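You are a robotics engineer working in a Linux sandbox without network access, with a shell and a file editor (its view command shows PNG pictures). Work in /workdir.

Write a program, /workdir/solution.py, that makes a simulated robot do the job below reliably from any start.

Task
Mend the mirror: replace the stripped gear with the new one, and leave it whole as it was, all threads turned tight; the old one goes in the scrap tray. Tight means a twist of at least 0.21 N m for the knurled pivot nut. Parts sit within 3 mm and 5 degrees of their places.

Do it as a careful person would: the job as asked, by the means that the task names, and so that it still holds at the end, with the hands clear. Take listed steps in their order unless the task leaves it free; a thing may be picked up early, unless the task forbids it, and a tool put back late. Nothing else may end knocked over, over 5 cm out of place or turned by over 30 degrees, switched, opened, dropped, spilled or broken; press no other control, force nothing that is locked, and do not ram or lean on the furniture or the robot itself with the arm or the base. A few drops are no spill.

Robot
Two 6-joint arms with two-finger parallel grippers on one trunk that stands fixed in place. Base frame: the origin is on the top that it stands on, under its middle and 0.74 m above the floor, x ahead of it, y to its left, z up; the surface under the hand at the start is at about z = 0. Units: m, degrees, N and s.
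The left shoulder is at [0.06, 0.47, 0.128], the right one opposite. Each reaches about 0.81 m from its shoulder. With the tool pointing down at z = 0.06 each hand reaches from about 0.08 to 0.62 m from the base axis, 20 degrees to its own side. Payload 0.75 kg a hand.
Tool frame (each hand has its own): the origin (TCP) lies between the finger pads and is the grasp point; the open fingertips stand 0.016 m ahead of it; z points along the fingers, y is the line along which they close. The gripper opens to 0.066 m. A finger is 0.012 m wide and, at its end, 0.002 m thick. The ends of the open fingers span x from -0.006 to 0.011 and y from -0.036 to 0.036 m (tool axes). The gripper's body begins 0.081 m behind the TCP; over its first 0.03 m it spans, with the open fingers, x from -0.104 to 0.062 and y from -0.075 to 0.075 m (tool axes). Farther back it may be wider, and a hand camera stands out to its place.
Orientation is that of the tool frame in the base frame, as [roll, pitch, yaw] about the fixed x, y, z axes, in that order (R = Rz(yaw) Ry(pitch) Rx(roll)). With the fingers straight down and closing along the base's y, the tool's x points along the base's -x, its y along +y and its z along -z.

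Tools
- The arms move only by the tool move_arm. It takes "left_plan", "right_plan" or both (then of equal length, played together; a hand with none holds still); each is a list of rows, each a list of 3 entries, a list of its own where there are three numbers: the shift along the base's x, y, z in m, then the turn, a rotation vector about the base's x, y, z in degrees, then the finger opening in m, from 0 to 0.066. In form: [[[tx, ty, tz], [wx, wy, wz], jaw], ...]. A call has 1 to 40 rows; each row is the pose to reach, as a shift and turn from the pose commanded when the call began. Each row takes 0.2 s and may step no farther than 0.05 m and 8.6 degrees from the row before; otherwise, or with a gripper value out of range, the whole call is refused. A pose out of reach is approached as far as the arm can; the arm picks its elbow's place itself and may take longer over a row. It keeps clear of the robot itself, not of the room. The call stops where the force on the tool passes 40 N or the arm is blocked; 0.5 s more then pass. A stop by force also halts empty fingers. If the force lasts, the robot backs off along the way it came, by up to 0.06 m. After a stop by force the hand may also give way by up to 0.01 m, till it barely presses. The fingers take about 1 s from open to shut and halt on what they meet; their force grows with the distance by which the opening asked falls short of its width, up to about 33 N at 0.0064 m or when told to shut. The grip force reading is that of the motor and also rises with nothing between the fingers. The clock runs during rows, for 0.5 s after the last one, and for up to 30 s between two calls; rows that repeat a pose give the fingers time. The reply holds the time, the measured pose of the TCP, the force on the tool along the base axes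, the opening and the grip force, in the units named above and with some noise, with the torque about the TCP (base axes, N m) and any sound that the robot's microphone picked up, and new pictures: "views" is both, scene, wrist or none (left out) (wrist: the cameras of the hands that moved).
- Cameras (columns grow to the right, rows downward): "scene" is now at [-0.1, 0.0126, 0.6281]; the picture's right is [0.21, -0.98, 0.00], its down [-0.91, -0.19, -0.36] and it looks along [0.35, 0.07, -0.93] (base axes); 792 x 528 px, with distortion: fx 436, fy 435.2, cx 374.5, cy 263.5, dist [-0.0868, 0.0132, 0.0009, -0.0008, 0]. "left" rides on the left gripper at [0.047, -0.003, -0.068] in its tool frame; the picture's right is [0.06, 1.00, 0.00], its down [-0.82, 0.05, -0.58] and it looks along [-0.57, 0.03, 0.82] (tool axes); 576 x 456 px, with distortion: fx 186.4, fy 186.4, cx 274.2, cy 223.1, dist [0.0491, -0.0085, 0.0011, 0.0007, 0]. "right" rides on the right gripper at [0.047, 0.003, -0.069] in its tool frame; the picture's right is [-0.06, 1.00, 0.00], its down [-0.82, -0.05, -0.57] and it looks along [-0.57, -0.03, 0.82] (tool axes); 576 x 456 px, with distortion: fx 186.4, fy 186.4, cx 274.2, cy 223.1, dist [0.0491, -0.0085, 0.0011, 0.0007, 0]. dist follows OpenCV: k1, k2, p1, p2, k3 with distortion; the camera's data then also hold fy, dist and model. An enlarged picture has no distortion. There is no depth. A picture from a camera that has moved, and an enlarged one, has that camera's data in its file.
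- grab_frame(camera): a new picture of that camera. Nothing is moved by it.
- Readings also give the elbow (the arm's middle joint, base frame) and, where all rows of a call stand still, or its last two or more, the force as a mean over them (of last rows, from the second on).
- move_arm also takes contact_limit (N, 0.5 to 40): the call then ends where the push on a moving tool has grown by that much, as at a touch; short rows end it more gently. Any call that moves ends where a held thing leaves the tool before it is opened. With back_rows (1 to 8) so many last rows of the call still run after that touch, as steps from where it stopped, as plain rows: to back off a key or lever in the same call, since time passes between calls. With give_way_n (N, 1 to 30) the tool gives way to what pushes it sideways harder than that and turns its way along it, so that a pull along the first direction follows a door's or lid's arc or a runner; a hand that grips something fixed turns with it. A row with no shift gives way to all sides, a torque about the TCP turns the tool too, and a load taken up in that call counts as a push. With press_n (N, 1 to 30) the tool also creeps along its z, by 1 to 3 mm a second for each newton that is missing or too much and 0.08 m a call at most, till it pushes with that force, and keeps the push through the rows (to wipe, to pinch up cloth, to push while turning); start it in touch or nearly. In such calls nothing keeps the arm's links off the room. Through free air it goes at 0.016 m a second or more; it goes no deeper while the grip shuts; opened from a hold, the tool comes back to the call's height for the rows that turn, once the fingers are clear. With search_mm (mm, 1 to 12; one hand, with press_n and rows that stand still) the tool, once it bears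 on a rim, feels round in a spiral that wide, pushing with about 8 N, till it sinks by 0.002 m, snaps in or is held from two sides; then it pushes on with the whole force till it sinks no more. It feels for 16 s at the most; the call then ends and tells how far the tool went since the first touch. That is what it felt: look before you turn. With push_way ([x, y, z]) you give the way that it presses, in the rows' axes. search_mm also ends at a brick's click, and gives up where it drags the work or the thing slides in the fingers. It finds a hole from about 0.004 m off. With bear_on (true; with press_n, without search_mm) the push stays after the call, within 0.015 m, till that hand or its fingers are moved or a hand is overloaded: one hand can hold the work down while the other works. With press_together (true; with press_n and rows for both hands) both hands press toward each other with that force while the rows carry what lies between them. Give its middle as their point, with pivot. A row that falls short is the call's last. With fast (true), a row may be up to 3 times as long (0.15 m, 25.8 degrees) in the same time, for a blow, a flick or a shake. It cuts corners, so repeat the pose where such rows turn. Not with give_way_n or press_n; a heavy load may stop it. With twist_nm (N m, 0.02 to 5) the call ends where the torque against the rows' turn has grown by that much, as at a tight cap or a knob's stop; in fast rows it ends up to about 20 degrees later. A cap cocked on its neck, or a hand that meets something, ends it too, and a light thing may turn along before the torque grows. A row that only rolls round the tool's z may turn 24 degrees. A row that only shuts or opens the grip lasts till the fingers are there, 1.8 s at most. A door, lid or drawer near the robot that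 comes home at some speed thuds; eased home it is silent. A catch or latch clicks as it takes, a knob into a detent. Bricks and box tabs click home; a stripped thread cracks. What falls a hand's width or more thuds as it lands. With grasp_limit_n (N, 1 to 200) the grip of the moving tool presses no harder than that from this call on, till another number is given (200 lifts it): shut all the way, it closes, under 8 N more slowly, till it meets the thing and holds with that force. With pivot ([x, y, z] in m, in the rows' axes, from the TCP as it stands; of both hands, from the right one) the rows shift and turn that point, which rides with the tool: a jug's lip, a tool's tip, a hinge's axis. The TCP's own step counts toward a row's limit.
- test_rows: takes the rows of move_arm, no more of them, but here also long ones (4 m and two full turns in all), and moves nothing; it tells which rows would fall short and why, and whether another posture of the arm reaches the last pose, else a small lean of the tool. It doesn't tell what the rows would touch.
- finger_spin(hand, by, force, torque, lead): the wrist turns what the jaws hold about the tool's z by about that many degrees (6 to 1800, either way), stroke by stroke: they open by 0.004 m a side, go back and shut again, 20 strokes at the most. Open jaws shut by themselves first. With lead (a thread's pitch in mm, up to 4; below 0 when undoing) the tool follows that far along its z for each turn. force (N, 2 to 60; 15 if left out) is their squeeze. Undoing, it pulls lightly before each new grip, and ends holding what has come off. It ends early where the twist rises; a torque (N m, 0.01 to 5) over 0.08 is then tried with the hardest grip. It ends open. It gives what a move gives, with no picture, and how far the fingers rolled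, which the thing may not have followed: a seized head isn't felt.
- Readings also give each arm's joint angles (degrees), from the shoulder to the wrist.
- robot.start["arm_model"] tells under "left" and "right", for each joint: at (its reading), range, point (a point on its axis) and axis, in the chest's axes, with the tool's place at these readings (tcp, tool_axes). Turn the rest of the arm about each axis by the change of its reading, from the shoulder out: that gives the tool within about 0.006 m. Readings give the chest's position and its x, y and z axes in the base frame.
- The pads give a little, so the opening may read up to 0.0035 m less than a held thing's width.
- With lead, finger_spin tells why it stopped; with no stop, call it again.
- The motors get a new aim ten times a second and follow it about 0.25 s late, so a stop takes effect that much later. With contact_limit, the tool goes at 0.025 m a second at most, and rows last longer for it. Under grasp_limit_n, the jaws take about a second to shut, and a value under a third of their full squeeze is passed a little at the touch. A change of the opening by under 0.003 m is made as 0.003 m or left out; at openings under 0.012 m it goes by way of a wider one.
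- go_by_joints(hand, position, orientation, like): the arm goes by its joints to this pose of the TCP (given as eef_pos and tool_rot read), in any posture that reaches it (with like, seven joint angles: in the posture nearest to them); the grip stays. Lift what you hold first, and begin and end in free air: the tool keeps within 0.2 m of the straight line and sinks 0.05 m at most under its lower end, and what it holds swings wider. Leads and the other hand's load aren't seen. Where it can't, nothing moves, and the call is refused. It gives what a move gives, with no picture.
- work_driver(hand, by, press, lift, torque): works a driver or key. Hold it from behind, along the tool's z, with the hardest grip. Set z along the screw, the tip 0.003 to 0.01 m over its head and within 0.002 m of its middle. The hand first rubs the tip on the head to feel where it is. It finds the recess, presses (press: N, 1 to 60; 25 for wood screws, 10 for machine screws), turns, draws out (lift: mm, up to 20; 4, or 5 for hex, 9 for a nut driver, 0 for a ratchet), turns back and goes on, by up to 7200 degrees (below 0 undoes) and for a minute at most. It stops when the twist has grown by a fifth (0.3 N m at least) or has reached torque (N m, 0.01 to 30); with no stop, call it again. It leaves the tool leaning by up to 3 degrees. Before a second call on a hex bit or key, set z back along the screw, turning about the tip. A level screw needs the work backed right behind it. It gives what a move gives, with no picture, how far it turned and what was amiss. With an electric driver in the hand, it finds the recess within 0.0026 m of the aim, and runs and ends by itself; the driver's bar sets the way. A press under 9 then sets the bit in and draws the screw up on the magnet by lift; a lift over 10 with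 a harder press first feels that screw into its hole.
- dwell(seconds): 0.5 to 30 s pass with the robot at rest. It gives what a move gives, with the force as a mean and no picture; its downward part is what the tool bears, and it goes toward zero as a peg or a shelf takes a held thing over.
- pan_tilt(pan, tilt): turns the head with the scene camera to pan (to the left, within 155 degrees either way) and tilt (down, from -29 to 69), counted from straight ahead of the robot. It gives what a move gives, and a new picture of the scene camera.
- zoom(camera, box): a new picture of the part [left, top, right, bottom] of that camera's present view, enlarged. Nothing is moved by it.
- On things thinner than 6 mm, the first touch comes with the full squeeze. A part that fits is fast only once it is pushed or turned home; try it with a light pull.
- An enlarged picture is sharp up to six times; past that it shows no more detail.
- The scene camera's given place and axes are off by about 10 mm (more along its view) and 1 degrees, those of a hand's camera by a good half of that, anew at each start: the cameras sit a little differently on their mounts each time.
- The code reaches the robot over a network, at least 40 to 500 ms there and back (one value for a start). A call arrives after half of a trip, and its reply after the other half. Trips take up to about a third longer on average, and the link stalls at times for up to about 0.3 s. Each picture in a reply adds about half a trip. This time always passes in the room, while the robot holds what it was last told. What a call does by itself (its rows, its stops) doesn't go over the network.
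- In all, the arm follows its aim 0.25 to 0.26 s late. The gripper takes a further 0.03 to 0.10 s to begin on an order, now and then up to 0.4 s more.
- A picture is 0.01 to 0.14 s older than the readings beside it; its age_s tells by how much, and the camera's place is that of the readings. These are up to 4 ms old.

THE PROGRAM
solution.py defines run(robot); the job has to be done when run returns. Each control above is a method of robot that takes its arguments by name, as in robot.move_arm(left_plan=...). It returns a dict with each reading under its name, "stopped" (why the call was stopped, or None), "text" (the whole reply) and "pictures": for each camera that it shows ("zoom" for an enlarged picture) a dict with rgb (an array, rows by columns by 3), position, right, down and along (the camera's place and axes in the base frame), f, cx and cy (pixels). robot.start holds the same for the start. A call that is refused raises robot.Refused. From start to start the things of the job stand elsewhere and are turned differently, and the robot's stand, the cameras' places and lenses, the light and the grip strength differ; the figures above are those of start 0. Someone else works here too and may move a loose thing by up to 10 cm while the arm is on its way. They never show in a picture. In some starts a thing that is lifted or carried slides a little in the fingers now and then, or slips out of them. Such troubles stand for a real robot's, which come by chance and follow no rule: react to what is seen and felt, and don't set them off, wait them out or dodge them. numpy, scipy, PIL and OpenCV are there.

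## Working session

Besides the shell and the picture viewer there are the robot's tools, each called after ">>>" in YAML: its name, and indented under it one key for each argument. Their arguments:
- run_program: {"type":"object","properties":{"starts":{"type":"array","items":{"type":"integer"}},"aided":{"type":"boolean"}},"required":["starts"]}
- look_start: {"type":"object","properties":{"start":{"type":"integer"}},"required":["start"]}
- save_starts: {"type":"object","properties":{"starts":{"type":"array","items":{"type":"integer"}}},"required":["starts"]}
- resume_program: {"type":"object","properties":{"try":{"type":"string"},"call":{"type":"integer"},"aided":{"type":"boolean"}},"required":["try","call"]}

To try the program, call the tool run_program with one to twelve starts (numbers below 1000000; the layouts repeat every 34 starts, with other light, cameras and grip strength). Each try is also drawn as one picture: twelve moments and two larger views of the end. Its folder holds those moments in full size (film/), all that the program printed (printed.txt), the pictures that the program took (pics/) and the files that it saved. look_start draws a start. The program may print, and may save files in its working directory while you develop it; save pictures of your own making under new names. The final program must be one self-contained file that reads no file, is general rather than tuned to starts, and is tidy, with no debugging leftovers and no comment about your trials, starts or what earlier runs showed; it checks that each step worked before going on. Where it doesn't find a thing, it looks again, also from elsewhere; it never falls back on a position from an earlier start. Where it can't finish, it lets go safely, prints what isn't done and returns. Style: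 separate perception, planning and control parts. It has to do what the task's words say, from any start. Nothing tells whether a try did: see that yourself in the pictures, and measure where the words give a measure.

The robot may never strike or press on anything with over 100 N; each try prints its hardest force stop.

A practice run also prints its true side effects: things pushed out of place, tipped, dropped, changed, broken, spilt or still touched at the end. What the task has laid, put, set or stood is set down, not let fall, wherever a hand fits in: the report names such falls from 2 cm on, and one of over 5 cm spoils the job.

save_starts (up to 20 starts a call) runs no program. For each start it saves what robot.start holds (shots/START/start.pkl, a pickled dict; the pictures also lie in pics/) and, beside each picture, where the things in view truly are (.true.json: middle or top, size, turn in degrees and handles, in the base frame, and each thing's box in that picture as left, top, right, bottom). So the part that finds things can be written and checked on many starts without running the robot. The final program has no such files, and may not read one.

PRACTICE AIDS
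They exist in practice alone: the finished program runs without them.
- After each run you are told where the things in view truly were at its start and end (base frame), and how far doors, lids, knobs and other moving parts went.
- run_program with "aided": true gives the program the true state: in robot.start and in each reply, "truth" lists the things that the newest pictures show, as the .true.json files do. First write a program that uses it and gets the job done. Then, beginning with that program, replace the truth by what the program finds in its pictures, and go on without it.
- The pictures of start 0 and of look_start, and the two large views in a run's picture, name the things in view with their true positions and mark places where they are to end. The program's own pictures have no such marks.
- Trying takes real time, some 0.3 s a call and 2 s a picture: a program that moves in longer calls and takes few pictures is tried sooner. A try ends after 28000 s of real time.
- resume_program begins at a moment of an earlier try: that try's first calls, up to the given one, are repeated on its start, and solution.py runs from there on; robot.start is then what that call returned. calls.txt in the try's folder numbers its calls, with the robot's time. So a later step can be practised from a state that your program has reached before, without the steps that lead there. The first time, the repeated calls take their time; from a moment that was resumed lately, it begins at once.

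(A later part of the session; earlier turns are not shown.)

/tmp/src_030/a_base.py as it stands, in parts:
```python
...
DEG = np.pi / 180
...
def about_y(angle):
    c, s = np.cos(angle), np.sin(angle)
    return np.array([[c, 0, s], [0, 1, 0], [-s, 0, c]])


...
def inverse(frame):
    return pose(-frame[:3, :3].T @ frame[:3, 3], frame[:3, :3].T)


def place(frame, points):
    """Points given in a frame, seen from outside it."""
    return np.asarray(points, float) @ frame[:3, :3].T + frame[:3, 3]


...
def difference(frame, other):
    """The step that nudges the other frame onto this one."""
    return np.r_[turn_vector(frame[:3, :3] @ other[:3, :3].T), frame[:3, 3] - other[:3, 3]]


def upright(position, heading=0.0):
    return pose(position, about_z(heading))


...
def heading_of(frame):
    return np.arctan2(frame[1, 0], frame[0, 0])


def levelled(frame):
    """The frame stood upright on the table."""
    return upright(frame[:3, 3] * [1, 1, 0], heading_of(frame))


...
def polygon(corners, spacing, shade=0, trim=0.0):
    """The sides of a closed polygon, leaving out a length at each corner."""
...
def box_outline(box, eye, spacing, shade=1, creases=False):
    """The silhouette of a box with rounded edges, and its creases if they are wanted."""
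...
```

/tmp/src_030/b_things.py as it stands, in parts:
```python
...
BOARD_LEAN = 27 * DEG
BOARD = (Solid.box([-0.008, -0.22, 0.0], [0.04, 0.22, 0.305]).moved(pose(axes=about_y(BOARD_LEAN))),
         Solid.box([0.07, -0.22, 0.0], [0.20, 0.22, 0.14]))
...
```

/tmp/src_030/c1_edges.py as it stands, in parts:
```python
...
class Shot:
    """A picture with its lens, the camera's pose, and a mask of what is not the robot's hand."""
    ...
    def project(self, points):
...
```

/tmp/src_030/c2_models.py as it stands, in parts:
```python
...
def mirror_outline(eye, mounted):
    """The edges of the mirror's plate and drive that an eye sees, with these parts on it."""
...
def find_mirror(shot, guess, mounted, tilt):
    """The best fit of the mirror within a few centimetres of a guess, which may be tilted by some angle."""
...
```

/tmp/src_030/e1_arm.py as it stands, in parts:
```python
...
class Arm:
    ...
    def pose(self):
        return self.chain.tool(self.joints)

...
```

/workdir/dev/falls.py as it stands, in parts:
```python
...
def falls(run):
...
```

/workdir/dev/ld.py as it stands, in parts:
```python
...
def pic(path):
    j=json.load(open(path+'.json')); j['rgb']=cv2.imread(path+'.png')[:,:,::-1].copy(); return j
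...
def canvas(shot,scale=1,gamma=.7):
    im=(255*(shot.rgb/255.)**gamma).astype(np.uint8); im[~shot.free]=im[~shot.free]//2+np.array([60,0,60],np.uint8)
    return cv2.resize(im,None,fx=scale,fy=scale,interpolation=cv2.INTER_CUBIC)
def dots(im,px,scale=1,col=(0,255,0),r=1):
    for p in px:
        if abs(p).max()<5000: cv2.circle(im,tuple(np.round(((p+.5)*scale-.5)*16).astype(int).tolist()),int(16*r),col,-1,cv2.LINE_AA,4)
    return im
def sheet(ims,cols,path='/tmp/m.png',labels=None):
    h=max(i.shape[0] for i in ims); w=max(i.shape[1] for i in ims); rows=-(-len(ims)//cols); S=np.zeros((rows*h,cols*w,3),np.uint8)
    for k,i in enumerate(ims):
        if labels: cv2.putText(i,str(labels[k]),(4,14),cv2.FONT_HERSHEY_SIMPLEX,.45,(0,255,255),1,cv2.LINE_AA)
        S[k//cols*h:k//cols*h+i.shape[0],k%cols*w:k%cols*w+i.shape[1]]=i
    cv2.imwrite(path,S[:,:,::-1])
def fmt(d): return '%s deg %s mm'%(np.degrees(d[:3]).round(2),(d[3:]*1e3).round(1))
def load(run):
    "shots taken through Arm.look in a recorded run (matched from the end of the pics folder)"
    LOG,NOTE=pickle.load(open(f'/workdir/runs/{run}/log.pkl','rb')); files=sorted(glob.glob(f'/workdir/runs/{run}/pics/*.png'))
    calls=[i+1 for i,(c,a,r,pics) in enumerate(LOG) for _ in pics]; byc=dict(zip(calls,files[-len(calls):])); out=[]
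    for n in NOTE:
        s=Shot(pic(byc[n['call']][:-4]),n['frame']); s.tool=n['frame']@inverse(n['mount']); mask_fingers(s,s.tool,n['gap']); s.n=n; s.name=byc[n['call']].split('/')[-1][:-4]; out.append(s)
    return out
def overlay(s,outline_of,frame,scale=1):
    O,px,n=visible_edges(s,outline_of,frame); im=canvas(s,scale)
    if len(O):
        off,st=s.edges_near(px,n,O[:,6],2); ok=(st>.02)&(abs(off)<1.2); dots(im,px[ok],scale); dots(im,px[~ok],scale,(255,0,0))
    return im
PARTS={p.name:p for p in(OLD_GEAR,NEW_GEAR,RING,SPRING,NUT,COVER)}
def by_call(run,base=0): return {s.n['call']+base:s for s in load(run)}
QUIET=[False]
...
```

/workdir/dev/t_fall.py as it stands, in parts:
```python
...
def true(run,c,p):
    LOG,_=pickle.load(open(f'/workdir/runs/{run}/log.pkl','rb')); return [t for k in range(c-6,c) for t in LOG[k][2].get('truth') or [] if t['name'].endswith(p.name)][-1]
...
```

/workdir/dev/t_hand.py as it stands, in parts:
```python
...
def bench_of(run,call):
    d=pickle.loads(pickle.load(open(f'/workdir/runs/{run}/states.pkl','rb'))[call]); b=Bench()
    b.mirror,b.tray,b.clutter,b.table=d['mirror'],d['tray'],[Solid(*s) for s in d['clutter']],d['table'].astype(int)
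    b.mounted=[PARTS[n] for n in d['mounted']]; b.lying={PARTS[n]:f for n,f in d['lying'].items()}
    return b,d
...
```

```bash
cd /workdir; sed -n '/== lay the/,$p' runs/030_start78/notes.txt | cut -c1-140 | head -70; echo; sed -n '/== take off the stripped/,/== put on the thrust/p' runs/030_start77/notes.txt | grep -v feel | cut -c1-140 | head -50; grep "new gear" runs/030_start77/notes.txt | head -4 | cut -c1-140
```

```text
== lay the stripped gear in the scrap tray call 465 t 639.6
[468] find mirror left 0.61/203 [ 2.3 -1.9  2.3] deg [ -0.3   3.  -24. ] mm
[468] offsets [2.1, -1.3, -1.0, -2.4, 0.7, 2.0]
[470] find stripped gear 0.15/144 [-0.   0.   1.9] deg [-0.3 -0.9  0.3] mm
[470] TROUBLE the stripped gear is not where it was
[475] search stripped gear 0.34/116 [-0.  -0.   4.8] deg [  5.7 -20.6  10.5] mm [-0.0937 -0.1256  0.    ]
[475] search stripped gear 0.44/115 [ -0.    0.  -60.6] deg [-35.3 -23.6   0. ] mm [-0.0937 -0.1256  0.    ]
[476] search stripped gear 0.17/144 [-0.  -0.  -1.4] deg [-0.   0.9  0.1] mm [ 0.2623 -0.0017  0.    ]
[476] search stripped gear 0.35/162 [-0.  -0.  92.7] deg [12.9 -5.2  0. ] mm [ 0.2623 -0.0017  0.    ]
[477] search stripped gear 0.13/75 [0.  0.  0.6] deg [-2.  -1.5 -1.3] mm [-0.0887  0.0573  0.    ]
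[477] search stripped gear 0.33/144 [ 0.   0.  -3.6] deg [ 19.3 -14.9   0. ] mm [-0.0887  0.0573  0.    ]
[478] search stripped gear 0.20/144 [0. 0. 1.] deg [  5.  -16.8   6.3] mm [0.1656 0.061  0.    ]
[478] search stripped gear 0.57/115 [0.  0.  1.7] deg [ 15.9 -21.6   0. ] mm [0.1656 0.061  0.    ]
[479] search stripped gear 0.22/144 [ 0.   0.  10.1] deg [-26.9 -28.9   7.7] mm [ 0.1852 -0.4892  0.    ]
[479] search stripped gear 0.48/115 [-0.  -0.   1.1] deg [15.8 35.6  0. ] mm [ 0.1852 -0.4892  0.    ]
[480] search stripped gear 0.67/144 [ 0.  -0.   6.2] deg [ 4.8 13.8 11.4] mm [ 0.2606 -0.02    0.    ]
[480] search stripped gear 0.34/163 [  0.   0. -76.] deg [ 8.8 28.2  0. ] mm [ 0.2606 -0.02    0.    ]
[482] find stripped gear 0.18/144 [-0.  -0.  10.3] deg [-0.4 -0.3 -2.3] mm
[482] TROUBLE the stripped gear is not where it was
[487] search stripped gear 0.21/144 [-0.  -0.  13.1] deg [ 0.2 -1.  -2.6] mm [ 0.2621 -0.0009  0.    ]
[487] search stripped gear 0.35/163 [-0.  -0.  91.9] deg [13.2 -6.   0. ] mm [ 0.2621 -0.0009  0.    ]
[488] search stripped gear 0.22/144 [-0.   0.   1.5] deg [  4.7 -14.4   9.1] mm [0.1665 0.0614 0.    ]
[488] search stripped gear 0.71/114 [ 0.   0.  91.9] deg [ 10.9 -16.6   0. ] mm [0.1665 0.0614 0.    ]
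[488] TROUBLE no hand can get at the stripped gear
[493] search stripped gear 0.73/144 [-0.   0.   6.4] deg [ 4.6 -0.5 11.8] mm [ 0.2637 -0.0053  0.    ]
[495] find stripped gear 0.20/144 [-0.   0.   6.4] deg [-0.6  0.3  0.2] mm
[495] TROUBLE the stripped gear is not where it was
[500] search stripped gear 0.20/144 [-0.   0.   5.2] deg [-0.6  1.   2.6] mm [ 0.2631 -0.002   0.    ]
[500] search stripped gear 0.34/163 [  0.   -0.  -62.3] deg [3.5 7.3 0. ] mm [ 0.2631 -0.002   0.    ]
[501] search stripped gear 0.21/144 [ 0.  -0.   4.8] deg [  5.9 -17.4  10.7] mm [0.1667 0.0615 0.    ]
[501] search stripped gear 0.69/115 [-0.   0.  91.8] deg [ 11.3 -16.8   0. ] mm [0.1667 0.0615 0.    ]
[501] TROUBLE no hand can get at the stripped gear
[506] search stripped gear 0.76/144 [-0.   0.   6.4] deg [ 3.4 -1.4 11.8] mm [ 0.2648 -0.0045  0.    ]
[508] find stripped gear 0.19/144 [-0.   0.   2.6] deg [-0.3  1.6  4.3] mm
[508] TROUBLE the stripped gear is not where it was
[513] search stripped gear 0.20/144 [0.  0.  4.9] deg [-0.4  1.8  6.8] mm [ 0.2615 -0.0028  0.    ]
[513] search stripped gear 0.39/163 [ 0.   0.  91.8] deg [14.  -4.1  0. ] mm [ 0.2615 -0.0028  0.    ]
[514] search stripped gear 0.24/144 [0.  0.  1.1] deg [ 12.2 -19.1   6. ] mm [0.167  0.0614 0.    ]
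[514] search stripped gear 0.58/115 [-0.  -0.   1.6] deg [ 15.  -21.6   0. ] mm [0.167  0.0614 0.    ]
[515] search stripped gear 0.16/91 [-0.  -0.   9.2] deg [ -7.  -11.9   6.8] mm [ 0.1875 -0.4902  0.    ]
[515] search stripped gear 0.47/115 [ 0.  -0.   2.7] deg [ 0.4 23.4  0. ] mm [ 0.1875 -0.4902  0.    ]
[516] search stripped gear 0.42/144 [-0.  -0.   2.9] deg [-0.  -2.4 -1.1] mm [ 0.2682 -0.0059  0.    ]
[516] search stripped gear 0.36/163 [ 0.  -0.  92.6] deg [ 7.2 -0.6 -0. ] mm [ 0.2682 -0.0059  0.    ]
[517] spot tray 0.9619
[518] search stripped gear 0.84/144 [ 0.  -0.   4.4] deg [ 6.7 -1.   0.8] mm [ 0.2545 -0.0208  0.    ]
[520] find stripped gear 0.15/144 [0.  0.  3.2] deg [-0.6  0.9  1.9] mm
[520] TROUBLE the stripped gear is not where it was
[525] search stripped gear 0.38/118 [0.  0.  4.3] deg [  5.7 -19.8   9.4] mm [-0.0943 -0.1268  0.    ]
[525] search stripped gear 0.47/116 [  0.    0.  -58.9] deg [-27.6 -18.7   0. ] mm [-0.0943 -0.1268  0.    ]
[526] search stripped gear 0.17/144 [0.  0.  2.9] deg [-0.  -0.  -2.1] mm [ 0.2618 -0.0017  0.    ]
[526] search stripped gear 0.35/163 [  0.   -0.  -76.3] deg [8.7 9.4 0. ] mm [ 0.2618 -0.0017  0.    ]
[527] search stripped gear 0.26/144 [-0.   0.   4.7] deg [20.6 -4.7 -8.3] mm [-0.0921  0.0549  0.    ]
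[527] search stripped gear 0.38/144 [  0.    0.  -12.8] deg [ 24.9 -10.4   0. ] mm [-0.0921  0.0549  0.    ]
[528] search stripped gear 0.24/144 [-0.  -0.   0.5] deg [  4.8 -15.4   3.6] mm [0.1657 0.0615 0.    ]
[528] search stripped gear 0.61/115 [0.  0.  1.8] deg [ 16.3 -21.6  -0. ] mm [0.1657 0.0615 0.    ]
[529] search stripped gear 0.20/144 [0.  0.  1.5] deg [-27.  -36.6   5.7] mm [ 0.1854 -0.486   0.    ]
[529] search stripped gear 0.50/116 [0.  0.  0.7] deg [16.  29.7  0. ] mm [ 0.1854 -0.486   0.    ]
[530] search stripped gear 0.67/144 [-0.   0.   6.3] deg [ 4.9 15.9 11.7] mm [ 0.2612 -0.0218  0.    ]
[530] search stripped gear 0.37/163 [ -0.    0.  -60.2] deg [ 5.2 29.3  0. ] mm [ 0.2612 -0.0218  0.    ]
[532] find stripped gear 0.17/144 [-0.   0.   1.1] deg [ 0.7 -0.4 -2.2] mm
[532] TROUBLE the stripped gear is not where it was

== take off the stripped gear call 165 t 293.2
[168] sight post  0.79/615 [0.  0.  0.1] deg [-0.   0.2  0.3] mm
[168] on post stripped gear 1.0439 0.0000
[173] load stripped gear 0.77/128 [ 0.2 -0.3 -5.1] deg [-1.3  0.  -0.5] mm
[174] spot tray 0.9703
[176] load stripped gear 0.76/128 [ -0.1   0.1 -15.1] deg [0. 0. 0.] mm
[183] rest stripped gear 0.0029
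== put on the new gear call 186 t 336.7
[189] find mirror right 0.87/265 [-1.5  1.4 -2.3] deg [ 10.5 -13.4   0.9] mm
[189] offsets [2.0, 0.3, -0.4, -0.6, -1.6, -0.5]
[191] find new gear 0.58/114 [ 0.  -0.  89.7] deg [26.9 29.5  0. ] mm
[191] TROUBLE the new gear lies another way round
[195] find new gear 0.56/66 [-0.  -0.  78.4] deg [-16.6  28.6   0. ] mm
[195] TROUBLE the new gear lies another way round
[199] find new gear 0.46/162 [  0.    0.  -45.5] deg [ 8.4 13.6 -0. ] mm
[199] TROUBLE the new gear is not where it was
[204] search new gear 0.18/144 [-0.  -0.   7.1] deg [ 1.2  0.5 -0.5] mm [ 0.5939 -0.4711  0.    ]
[204] search new gear 0.64/163 [ 0.  -0.  -1.5] deg [ 2.6 15.7  0. ] mm [ 0.5939 -0.4711  0.    ]
[205] spot tray 0.9703
[206] search new gear 0.99/144 [-0.  -0.  -4.2] deg [-2.4 -7.9  3.4] mm [0.1882 0.25   0.    ]
[209] find new gear 0.92/144 [-0.  -0.   1.8] deg [ 3.1 -2.9 -0.8] mm
[211] find new gear 0.04/138 [ 0.  -0.  -2.6] deg [-9.  -8.3  4.2] mm
[211] TROUBLE the new gear is not where it was
[216] search new gear 0.98/144 [ 0.   0.  -4.4] deg [-0.4 -1.  -2. ] mm [0.229  0.2887 0.    ]
[218] find new gear 0.99/144 [ 0.   0.  14.8] deg [ 5.  -4.8 -0.1] mm
[220] find new gear 0.94/144 [-0.  -0.   0.2] deg [0.5 1.4 0.6] mm
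[226] load new gear 0.77/124 [-0.1  0.3 -0.9] deg [ 1.   0.1 -0.5] mm
[227] spot tray 0.9703
[230] load new gear 0.85/124 [  5.9   0.2 -13. ] deg [ 0.2  0.3 -0.2] mm
[237] rest new gear 0.0018
[242] find new gear 0.88/144 [0.  0.  1.4] deg [ 2.2  2.6 -1.6] mm
[244] find new gear 0.97/144 [ 0.  -0.   0.1] deg [ 0.2 -0.6  1.9] mm
[249] load new gear 0.86/123 [ 0.   0.6 -0.6] deg [ 0.2  0.1 -0.5] mm
[249] square [ 0.1 -0.6 -0. ] deg [-0.2 -0.1 -0.8] mm
[251] load new gear 0.85/123 [-0.1 -0.4  0.3] deg [-0.1 -0.  -0. ] mm
[251] square [-0.1 -0.3 -0. ] deg [-0.2 -0.1 -0.9] mm
[279] fed 0.6000 15.2000 [-0.3  0.1  0.1] deg [-0.2 -0.8  0. ] mm
[285] sight post  0.79/615 [-0.   0.1 -0. ] deg [-0.3 -0.2 -0.2] mm
[285] on post new gear 1.3752 0.0000
== put on the thrust ring call 285 t 528.2
[20] search new gear 0.33/144 [ 0.  -0.  11.6] deg [-19.  -28.   -2.3] mm [ 0.5955 -0.3764  0.    ]
[20] search new gear 0.72/116 [-0.   0.  60.9] deg [ -7.6 -24.8   0. ] mm [ 0.5955 -0.3764  0.    ]
[21] search new gear 0.32/144 [-0.  -0.   6.7] deg [13.2 19.5 -3.4] mm [ 0.6152 -0.5334  0.    ]
[21] search new gear 0.90/115 [-0.  -0.  53.9] deg [-18.5   9.2   0. ] mm [ 0.6152 -0.5334  0.    ]
```

View /workdir/runs/030_start77/film.png

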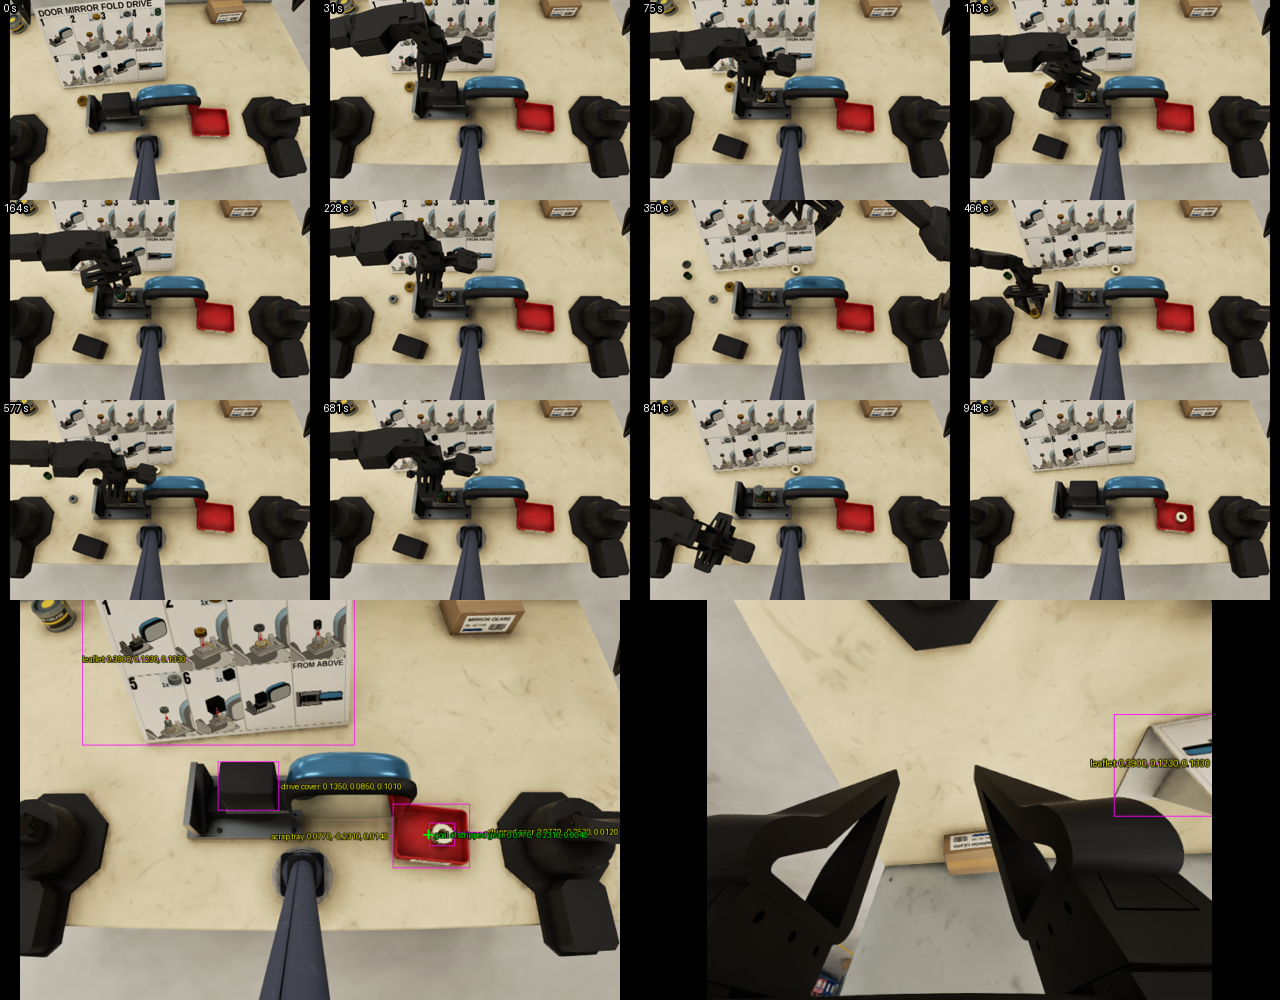

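```bash
cd /workdir && cat dev/falls.py | head -20; python3 dev/falls.py 026 027 2>&1 | tail -70 | cut -c1-130; ls runs/030_start77/pics/*scene*.png runs/030_start77/film | tr '\n' ' '; python3 - <<'E'
import pickle,numpy as np
LOG,NOTE=pickle.load(open('/workdir/runs/030_start77/log.pkl','rb'))
for i,(c,a,r,p) in enumerate(LOG):
    n=i+1
    if 174<=n<=208 and c in('move_arm','pan_tilt','go_by_joints'):
        h='left' if 'left_plan' in a else 'right'
        print(n,c[:4],h,r['clock'],r[h+'_eef_pos'],r[h+'_tool_rot'],r[h+'_contact_force'],len(a.get(h+'_plan',[])))
E
```

```text
"""list the induced falls of runs with the truth after the fall and the pictures that follow"""
from ld import *
import re
def falls(run):
    LOG,NOTE=pickle.load(open(f'/workdir/runs/{run}/log.pkl','rb')); L=open(f'/workdir/runs/{run}/notes.txt').read().split('\n'); out=[]
    for i,l in enumerate(L):
        m=re.match(r'\[(\d+)\] DROP (.*) near',l)
        if not m: continue
        c=int(m[1]); name=m[2]; ns=[n for n in NOTE if n['call']>c][:2]
        if not ns: continue
        t=[t for k in range(c+2,min(len(LOG),ns[-1]['call']+14)) for t in LOG[k][2].get('truth') or [] if t['name'].endswith(name)]
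        sc=[x for x in L[i:i+8] if 'on post' in x]
        out.append(dict(run=run,call=c,name=name,t=t[0] if t else None,mirror=ns[0]['mirror'],calls=[n['call'] for n in ns],score=sc[0].split(name)[-1] if sc else ''))
    return out
if __name__=='__main__':
    for run in sys.argv[1:]:
        for f in falls(run):
            t=f['t']; print(run[-2:],f['call'],f['name'][-6:],f['calls'],t and (1e3*place(inverse(f['mirror']),t['centre'])).round(0),t and round(t['tilt']),f['score'])
Traceback (most recent call last):
  File "/workdir/dev/falls.py", line 17, in <module>
    for f in falls(run):
             ~~~~~^^^^^
  File "/workdir/dev/falls.py", line 5, in falls
    LOG,NOTE=pickle.load(open(f'/workdir/runs/{run}/log.pkl','rb')); L=open(f'/workdir/runs/{run}/notes.txt').read().split('\n'); 
                         ~~~~^^^^^^^^^^^^^^^^^^^^^^^^^^^^^^^^^^^^^
FileNotFoundError: [Errno 2] No such file or directory: '/workdir/runs/026/log.pkl'
runs/030_start77/pics/000_scene.png runs/030_start77/pics/012_scene.png runs/030_start77/pics/023_scene.png runs/030_start77/pics/036_scene.png runs/030_start77/pics/134_scene.png runs/030_start77/pics/158_scene.png runs/030_start77/pics/182_scene.png runs/030_start77/pics/205_scene.png runs/030_start77/pics/240_scene.png runs/030_start77/pics/263_scene.png runs/030_start77/pics/568_scene.png  runs/030_start77/film: 00_0s.png 01_31s.png 02_75s.png 03_113s.png 04_164s.png 05_228s.png 06_350s.png 07_466s.png 08_577s.png 09_681s.png 10_841s.png 11_948s.png 174 pan_ right 314.0 [0.2592, -0.4702, 0.2688] [-180.0, 0.3, 180.0] [1.2, -0.5, 0.8] 0
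175 move left 322.6 [0.2733, -0.027, 0.0614] [178.6, 2.3, 92.8] [1.0, -2.6, 1.3] 16
177 move left 325.4 [0.2711, -0.0275, 0.0424] [178.5, 2.2, 78.0] [-4.9, 10.1, -1.1] 7
178 move left 326.8 [0.2723, -0.0281, 0.032] [178.2, 2.2, 77.8] [-4.4, 7.7, -1.2] 3
179 move left 328.0 [0.2722, -0.0269, 0.0285] [178.1, 2.1, 77.7] [0.7, -2.5, 3.4] 1
180 move left 329.1 [0.2723, -0.0266, 0.027] [178.2, 1.9, 78.0] [-3.1, 4.8, 2.9] 1
181 move left 330.1 [0.2716, -0.0272, 0.0231] [178.4, 2.3, 77.9] [0.7, -3.2, 3.2] 1
182 move left 331.1 [0.2721, -0.0267, 0.0217] [178.5, 1.9, 77.8] [-5.9, 12.0, 0.3] 1
183 move left 332.2 [0.2722, -0.0275, 0.0216] [178.3, 2.1, 77.7] [2.2, -6.5, 13.4] 1
184 move left 333.3 [0.2722, -0.0267, 0.0219] [178.4, 2.0, 77.7] [-5.3, 10.9, -1.2] 1
185 move left 334.5 [0.2716, -0.0272, 0.022] [178.4, 2.1, 77.7] [-0.9, 1.0, 0.3] 1
186 move left 336.7 [0.2716, -0.0267, 0.0451] [178.7, 1.5, 77.7] [3.0, -7.1, -2.3] 7
187 move left 344.1 [0.2703, 0.4736, 0.2692] [-179.9, 3.3, -176.8] [-0.4, -0.1, 1.4] 26
188 move right 350.0 [0.2563, -0.0508, 0.2785] [179.7, -0.1, -48.5] [2.0, 4.2, 2.8] 25
190 move right 359.5 [0.5813, -0.5365, 0.1223] [177.9, 24.8, -129.0] [-4.7, 1.4, -2.0] 26
192 go_b right 365.7 [0.5818, -0.5362, 0.1227] [178.0, 24.9, -128.7] [3.5, -0.7, 1.9] 0
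193 move right 367.1 [0.5818, -0.5362, 0.1227] [178.0, 24.9, -128.7] [-3.4, 0.9, -1.1] 3
194 move right 371.8 [0.5986, -0.5041, 0.1201] [-179.7, 23.2, 140.8] [5.5, 0.7, 3.1] 19
196 go_b right 377.6 [0.5982, -0.5042, 0.1196] [-179.7, 23.1, 140.8] [-2.3, 0.4, -1.0] 0
197 move right 379.1 [0.5983, -0.5042, 0.1197] [-179.7, 23.1, 140.8] [-0.9, 0.3, -0.1] 3
198 move right 383.3 [0.5833, -0.4887, 0.1206] [177.9, 24.3, -140.8] [-1.0, -0.3, 0.1] 17
200 go_b right 389.4 [0.5835, -0.4887, 0.1208] [178.0, 24.4, -140.8] [-0.1, -0.3, 0.0] 0
201 move right 390.8 [0.5835, -0.4887, 0.1208] [178.0, 24.4, -140.7] [-1.1, 0.1, -1.0] 3
202 move right 393.4 [0.5476, -0.4808, 0.2621] [178.6, -0.8, -140.2] [-4.2, 0.4, -2.0] 9
205 pan_ right 399.4 [0.5476, -0.4808, 0.2623] [178.7, -0.8, -140.2] [-2.9, -0.8, -2.8] 0
207 move right 404.4 [0.2518, -0.4748, 0.2674] [179.4, -1.0, 177.8] [-0.7, 0.1, 0.5] 13
208 move left 409.7 [0.1961, 0.2333, 0.11] [178.0, 1.9, 73.5] [1.2, -1.9, -1.2] 22
```

```bash
cd /workdir/dev && cat > /tmp/t2.py <<'E'
exec(open('/workdir/dev/ld.py').read())
S=by_call('030_start78'); s=S[468]; m=s.n['mirror']; mounted=[PARTS[n] for n in s.n['mounted']]
f=find_mirror(s,levelled(m),mounted,.03); print(f.support,fmt(difference(f.frame,levelled(m))))
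ims=[overlay(s,lambda e:mirror_outline(e,mounted),f.frame),canvas(S[470]),canvas(S[482])]
S=by_call('030_start77')
ims+=[canvas(S[c]) for c in (189,191,204)]
sheet(ims,3)
E
python3 /tmp/t2.py; grep "fingers\|offsets\|find mirror" ../runs/030_start78/notes.txt;  grep -h "find mirror" ../runs/030_*/notes.txt ../runs/028_*/notes.txt | grep -v "^\[1[0-9]\]"
```

```text
0.6108374384236454 [ 2.29 -1.91  2.29] deg [ -0.3   3.  -24. ] mm
[6] fingers left [1.0]
[10] fingers right [1.0]
[16] find mirror right 0.81/315 [-2.   0.4  0.8] deg [ -1.9 -23.3  -4.5] mm
[16] offsets [-0.1, -0.1, -0.7, -0.1, -1.2, 0.4]
[18] offsets [-0.0, -0.1, -0.7, -0.2, -1.0, 0.3]
[468] find mirror left 0.61/203 [ 2.3 -1.9  2.3] deg [ -0.3   3.  -24. ] mm
[468] offsets [2.1, -1.3, -1.0, -2.4, 0.7, 2.0]
[526] find mirror left 0.78/199 [ 2.7 -0.5 -0.2] deg [  1.9  22.9 -18.5] mm
[466] find mirror right 0.65/179 [ 1.1 -0.4 -3.7] deg [ 5.8  7.7 -1.2] mm
[456] find mirror right 0.82/197 [-3.  -0.2  3.7] deg [ -8.1 -36.9 -10.6] mm
[477] find mirror right 0.82/198 [-0.7 -0.1  3.9] deg [ -8.6 -19.2  -4.7] mm
[512] find mirror right 0.81/225 [-1.6 -0.3 -1.7] deg [ -1.  -11.5  -6. ] mm
[449] find mirror right 0.84/198 [ 0.5  0.3 -3. ] deg [10.7  8.4  1.8] mm
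[474] find mirror right 0.81/197 [-2.6 -1.3 -1.4] deg [ 14.9 -19.4 -11.7] mm
[435] find mirror left 0.55/175 [-0.2 -0.  -2.2] deg [-1.9 40.7 -4.9] mm
[466] find mirror right 0.69/199 [ 2.   1.4 -0.1] deg [-22.7  16.3  -0.9] mm
[471] find mirror right 0.78/196 [-0.3 -3.3  2.3] deg [  9.4   2.6 -11.8] mm
[189] find mirror right 0.87/265 [-1.5  1.4 -2.3] deg [ 10.5 -13.4   0.9] mm
[468] find mirror left 0.61/203 [ 2.3 -1.9  2.3] deg [ -0.3   3.  -24. ] mm
[481] find mirror right 0.84/196 [-0.6 -0.1  4.3] deg [-10.3 -18.1  -3.4] mm
[502] find mirror right 0.82/228 [-1.6 -0.2 -0.6] deg [  5.7 -11.9  -5.7] mm
[468] find mirror right 0.83/197 [-2.5 -1.3 -0.9] deg [ 17.6 -16.2 -10.7] mm
[479] find mirror left 0.72/181 [ 2.  -0.  -2.9] deg [-15.5  13.8 -18.8] mm
[486] find mirror right 0.68/186 [-3.1 -0.6  1.6] deg [-15.6   2.2   3.9] mm
[508] find mirror right 0.78/198 [-1.   1.9 -2.8] deg [  5.1 -13.2   0.6] mm
[512] find mirror left 0.77/204 [ 1.8 -1.4  3. ] deg [  4.8  10.2 -12. ] mm
[463] find mirror right 0.85/198 [-2.9  2.6  1.4] deg [-11.3 -33.8  -2.1] mm
[484] find mirror right 0.80/225 [ 1.4 -0.4 -0.5] deg [-1.   2.1  1.4] mm
[472] find mirror right 0.78/197 [-0.9  2.6  1.2] deg [-12.7 -14.4   1.1] mm
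```

View /tmp/m.png

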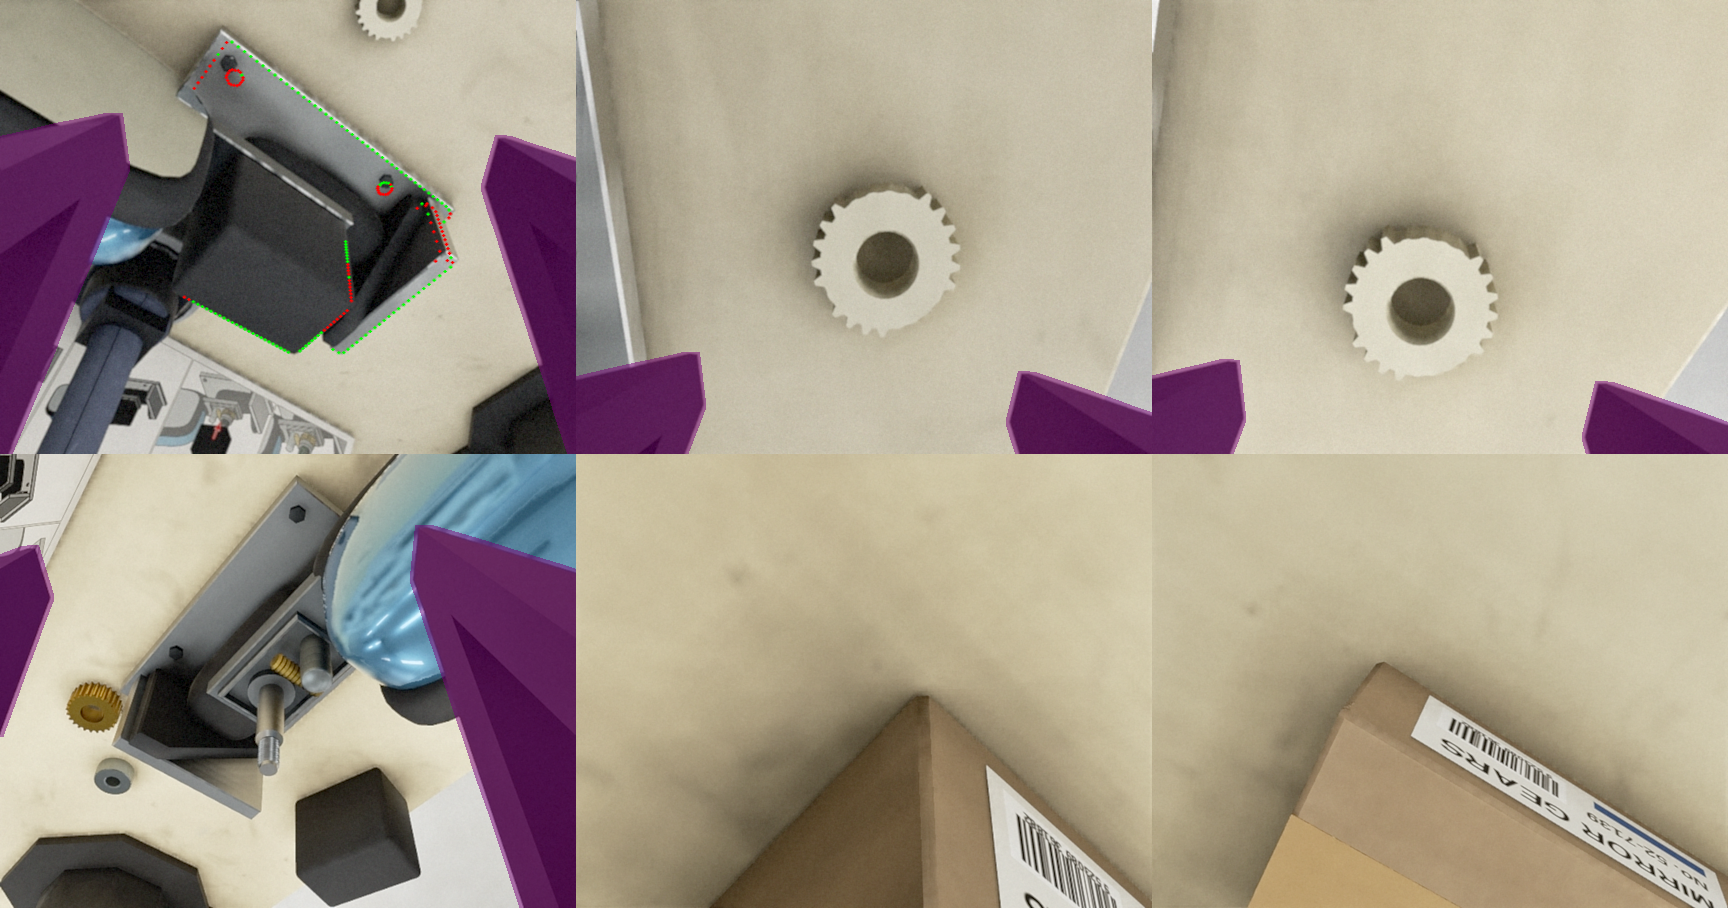

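```bash
cd /workdir; python3 dev/falls.py $(cd runs; ls -d 026_* 027_*) 2>&1 | awk '{print $3, $(NF>8?NF:NF)}' >/dev/null; python3 - <<'E'
import sys,os,glob; sys.path.insert(0,'/workdir/dev')
from falls import *
import collections
C=collections.defaultdict(list)
for d in sorted(glob.glob('/workdir/runs/02[67]_*')):
    for f in falls(os.path.basename(d)):
        t=f['t']
        if t and -.1<t['centre'][2]<.05: C[f['name']].append(round(t['tilt']))
print(dict(C))
exec(open('/workdir/dev/t_hand.py').read().split("if __name__")[0])
b,st=bench_of('030_start77',186); ims=[]
for n in ('023','205','240','263'):
    s=Shot(pic('/workdir/runs/030_start77/pics/%s_scene'%n)); im=canvas(s)
    if n!='023': dots(im,s.project(box_outline(b.clutter[0],s.eye,.01)[:,:3]))
    ims.append(im)
ims[0]=canvas(Shot(pic('/workdir/runs/030_start77/pics/012_scene')))
sheet(ims,2,labels=['start','174','205','227'])
est=b.clutter[1].frame@inverse(BOARD[1].frame); print(est[:3,3],np.degrees(heading_of(est)),pickle.load(open('/workdir/dev/layouts.pkl','rb'))[9][3], {p.name:f[:3,3] for p,f in b.lying.items()})
E
```

```text
{'thrust ring': [0, 180, 0, 180, 0, 0, 0], 'stripped gear': [90, 0, 180, 0, 0, 0, 0], 'pivot nut': [90, 180, 0, 180, 90, 0, 0], 'pivot spring': [0, 0, 90], 'drive cover': [0, 0, 90, 0, 90, 90, 0], 'new gear': [0, 0, 0, 180, 0, 0, 0, 0, 0, 0]}
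[0.2997 0.114  0.    ] 10.306884712854746 [[ 0.9994  0.0349  0.      0.275 ]
 [-0.0349  0.9994  0.      0.131 ]
 [ 0.      0.      1.      0.    ]
 [ 0.      0.      0.      1.    ]] {'new gear': array([ 0.5892, -0.5242,  0.02  ]), 'drive cover': array([-0.0402,  0.1999,  0.    ]), 'pivot nut': array([0.1401, 0.2994, 0.    ]), 'pivot spring': array([0.2413, 0.419 , 0.    ]), 'thrust ring': array([0.2998, 0.4398, 0.    ]), 'stripped gear': array([ 0.2593, -0.0198,  0.    ])}
```

View /tmp/m.png

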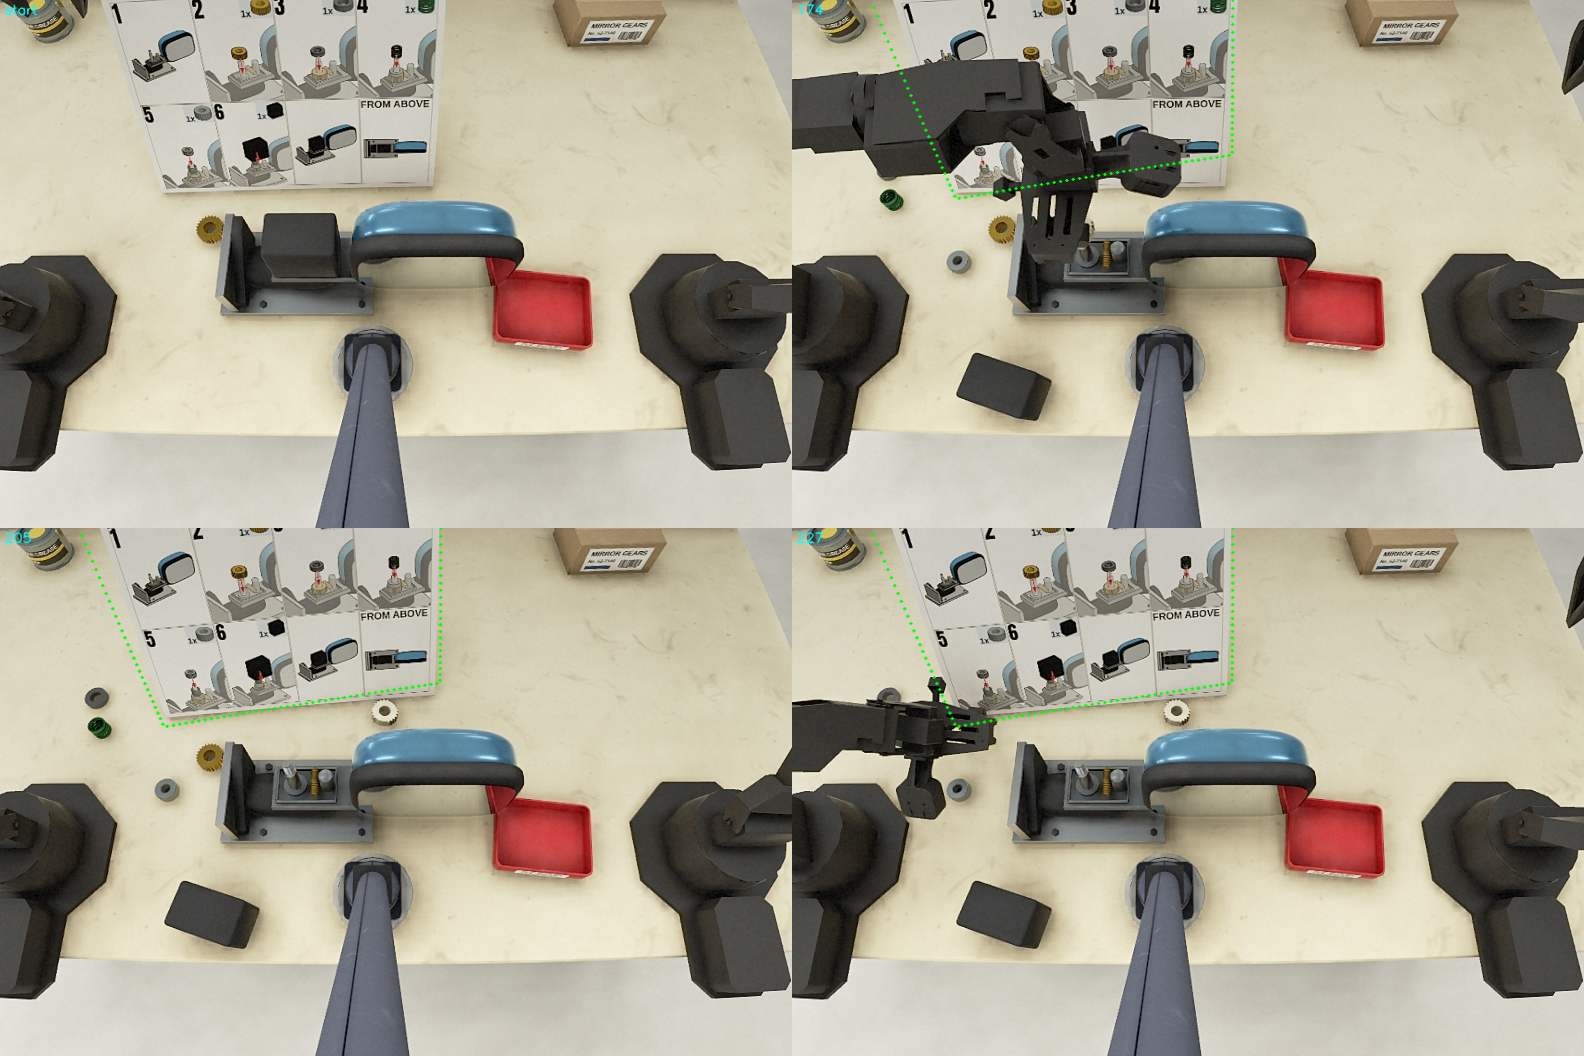

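```bash
cd /workdir; cat > dev/t_board.py <<'E'
exec(open('/workdir/dev/ld.py').read())
import os,re
QUIET[0]=True
TRUE={}
for d in glob.glob('/workdir/shots/*'):
    for j in glob.glob(d+'/**/*.true.json',recursive=True):
        T=json.load(open(j)); T=T if isinstance(T,list) else T.get('things',T)
        for t in T:
            if 'leaflet' in t['name']: TRUE[int(os.path.basename(d))%34]=t
def surveys(pat='0[23][05678]_*'):
    for d in sorted(glob.glob('/workdir/runs/'+pat)):
        if not os.path.exists(d+'/states.pkl'): continue
        S=pickle.load(open(d+'/states.pkl','rb'))
        if not S: continue
        st=pickle.loads(S[min(S)]); f=sorted(glob.glob(d+'/pics/*_scene.png'))[1]
        yield os.path.basename(d),int(d.split('start')[1])%34,Shot(pic(f[:-4])),st
if __name__=='__main__':
    print(len(TRUE),list(TRUE.values())[0])
    for run,k,s,st in surveys():
        if not st['clutter']: print(run,k,'none'); continue
        est=st['clutter'][1][0]@inverse(BOARD[1].frame); t=TRUE.get(k)
        print(run,k,est[:2,3].round(3),round(np.degrees(heading_of(est))),t and (place(inverse(est),t['centre']).round(3),round((t['turn']+90-np.degrees(heading_of(est))+180)%360-180)))
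E
ls shots/0 shots/0/pics; head -c 600 shots/1/pics/000_scene.true.json
```

```text
shots/0:
pics
start.pkl

shots/0/pics:
000_left.json
000_left.png
000_left.true.json
000_right.json
000_right.png
000_right.true.json
000_scene.json
000_scene.png
000_scene.true.json
{"time_s": 0.0, "things": [{"name": "new gear", "centre": [0.274, 0.071, 0.008], "size": [0.04, 0.04, 0.015], "yaw": -25.0, "tilt": 0, "foot_top_z": [0.0, 0.015], "box": [295, 170, 320, 196]}, {"name": "drive cover", "centre": [0.135, 0.085, 0.101], "size": [0.086, 0.056, 0.077], "yaw": -90.0, "tilt": 0, "foot_top_z": [0.062, 0.14], "box": [248, 204, 324, 268]}, {"name": "scrap", "top": [0.121, -0.213, 0.004], "size": [0.124, 0.094], "yaw": -113.0}, {"name": "leaflet", "centre": [0.509, 0.172, 0.133], "size": [0.42, 0.193, 0.265], "yaw": -74.0, "tilt": 0, "foot_top_z": [0.0, 0.265], "box": [77
```

```bash
cd /workdir && sed -i "s/t\['turn'\]/t['yaw']/; s/0\[23\]\[05678\]_\*/0[23][0578]_*/" dev/t_board.py && python3 dev/t_board.py 2>&1 | cut -c1-200
```

```text
9 {'name': 'leaflet', 'centre': [0.365, 0.161, 0.133], 'size': [0.42, 0.193, 0.265], 'yaw': -71.0, 'tilt': 0, 'foot_top_z': [0.0, 0.265], 'box': [12, 41, 358, 287]}
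Traceback (most recent call last):
  File "/workdir/dev/t_board.py", line 19, in <module>
    for run,k,s,st in surveys():
                      ~~~~~~~^^
  File "/workdir/dev/t_board.py", line 15, in surveys
    st=pickle.loads(S[min(S)]); f=sorted(glob.glob(d+'/pics/*_scene.png'))[1]
                                  ~~~~~~~~~~~~~~~~~~~~~~~~~~~~~~~~~~~~~~~~^^^
IndexError: list index out of range
```

```bash
cd /workdir && sed -i "s/0\[23\]\[0578\]_\*/0[23][0578]_*/; s/        if not S: continue/        if not S or d<'\/workdir\/runs\/025': continue/" dev/t_board.py && python3 dev/t_board.py 2>&1 | cut -c1-200 | tail -48 | awk '{printf "%s | ", $0; if (NR%2==0) print ""}'
```

```text
9 {'name': 'leaflet', 'centre': [0.365, 0.161, 0.133], 'size': [0.42, 0.193, 0.265], 'yaw': -71.0, 'tilt': 0, 'foot_top_z': [0.0, 0.265], 'box': [12, 41, 358, 287]} | 025_start1 1 [0.435 0.146] 13 (array([0.078, 0.008, 0.133]), 3) | 
025_start11 11 [-0.093 -0.157] 178 None | 025_start13 13 [0.33  0.028] 13 (array([ 0.102, -0.001,  0.133]), 4) | 
025_start15 15 [ 0.345 -0.085] 18 (array([ 0.08 , -0.024,  0.133]), -1) | 025_start2 2 [0.266 0.042] 14 (array([ 0.095, -0.006,  0.133]), 1) | 
025_start3 3 [ 0.43  -0.036] 14 None | 025_start4 4 [0.444 0.078] 6 None | 
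025_start5 5 [-0.097 -0.147] -173 None | 025_start6 6 [-0.146  0.009] -162 None | 
025_start7 7 [0.361 0.17 ] -9 (array([ 0.091, -0.001,  0.133]), -3) | 025_start9 9 [0.26  0.121] 1 (array([ 0.108, -0.005,  0.133]), 0) | 
027_start10 10 [-0.076 -0.09 ] 177 None | 027_start11 11 [-0.083 -0.138] 178 None | 
027_start12 12 [0.377 0.249] 14 (array([ 0.089, -0.016,  0.133]), 1) | 027_start14 14 [-0.076 -0.075] 174 None | 
027_start16 16 [-0.104 -0.039] -179 None | 027_start17 17 [-0.124 -0.073] 174 None | 
027_start18 18 [0.268 0.118] 8 (array([ 0.089, -0.005,  0.133]), -1) | 027_start19 19 [-0.114 -0.163] 173 None | 
027_start37 3 [ 0.428 -0.031] 15 None | 027_start42 8 [0.289 0.149] 18 (array([ 0.075, -0.013,  0.133]), 1) | 
027_start52 18 [0.267 0.122] 6 (array([ 0.09 , -0.005,  0.133]), 1) | 027_start9 9 [0.26  0.122] 2 (array([ 0.108, -0.006,  0.133]), -1) | 
028_start35 1 [0.43  0.155] 17 (array([ 0.08 , -0.007,  0.133]), -1) | 028_start36 2 [0.268 0.028] 13 (array([0.097, 0.01 , 0.133]), 2) | 
028_start38 4 [0.456 0.074] 6 None | 028_start39 5 [-0.098 -0.147] -174 None | 
028_start40 6 [-0.142  0.009] -166 None | 028_start41 7 [0.369 0.19 ] -9 (array([ 0.086, -0.022,  0.133]), -3) | 
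028_start43 9 [0.275 0.135] -2 (array([ 0.093, -0.014,  0.133]), 3) | 028_start44 10 [-0.074 -0.099] 178 None | 
028_start46 12 [0.379 0.241] 14 (array([ 0.089, -0.008,  0.133]), 1) | 028_start47 13 [0.346 0.024] 18 (array([ 0.088, -0.001,  0.133]), -1) | 
028_start49 15 [ 0.332 -0.106] 18 (array([ 0.098, -0.008,  0.133]), -1) | 028_start86 18 [0.265 0.125] 6 (array([ 0.091, -0.009,  0.133]), 1) | 
030_start40 6 [-0.142 -0.001] -166 None | 030_start46 12 [0.379 0.241] 14 (array([ 0.089, -0.008,  0.133]), 1) | 
030_start68 0 [ 0.382 -0.021] 7 None | 030_start69 1 [0.478 0.181] 22 (array([ 0.025, -0.02 ,  0.133]), -6) | 
030_start70 2 [0.274 0.021] 18 (array([0.094, 0.01 , 0.133]), -3) | 030_start71 3 [ 0.425 -0.038] 14 None | 
030_start72 4 [0.458 0.071] 7 None | 030_start73 5 [-0.1   -0.145] -174 None | 
030_start75 7 [0.359 0.19 ] -13 (array([ 0.098, -0.014,  0.133]), 1) | 030_start76 8 [0.272 0.146] 14 (array([ 0.094, -0.008,  0.133]), 5) | 
030_start77 9 [0.3   0.114] 10 (array([ 0.068, -0.007,  0.133]), -9) | 030_start78 10 [-0.076 -0.104] 174 None | 
```

```bash
cd /workdir && cat > /tmp/t3.py <<'E'
exec(open('/workdir/dev/t_board.py').read().split("if __name__")[0])
ims=[];lab=[]
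for run,k,s,st in surveys('030_*'):
    if run[-2:] not in('46','69','76','77','40','73','78','68','72'): continue
    est=st['clutter'][1][0]@inverse(BOARD[1].frame); im=canvas(s)
    t=TRUE.get(k)
    if t: 
        f=upright([*t['centre'][:2],0],(t['yaw']+90)*DEG)@pose([-.0965,0,0],about_y(BOARD_LEAN))
        dots(im,s.project(place(f,polygon([[0,-.21,0],[0,.21,0],[0,.21,.297],[0,-.21,.297]],.02)[:,:3])),col=(255,0,0))
    f=est@pose(axes=about_y(BOARD_LEAN)); dots(im,s.project(place(f,polygon([[0,-.21,0],[0,.21,0],[0,.21,.297],[0,-.21,.297]],.02)[:,:3])))
    ims.append(cv2.resize(im,None,fx=.75,fy=.75,interpolation=cv2.INTER_AREA)); lab.append(run)
sheet(ims,3,labels=lab)
E
python3 /tmp/t3.py
```

```text
(no output)
```

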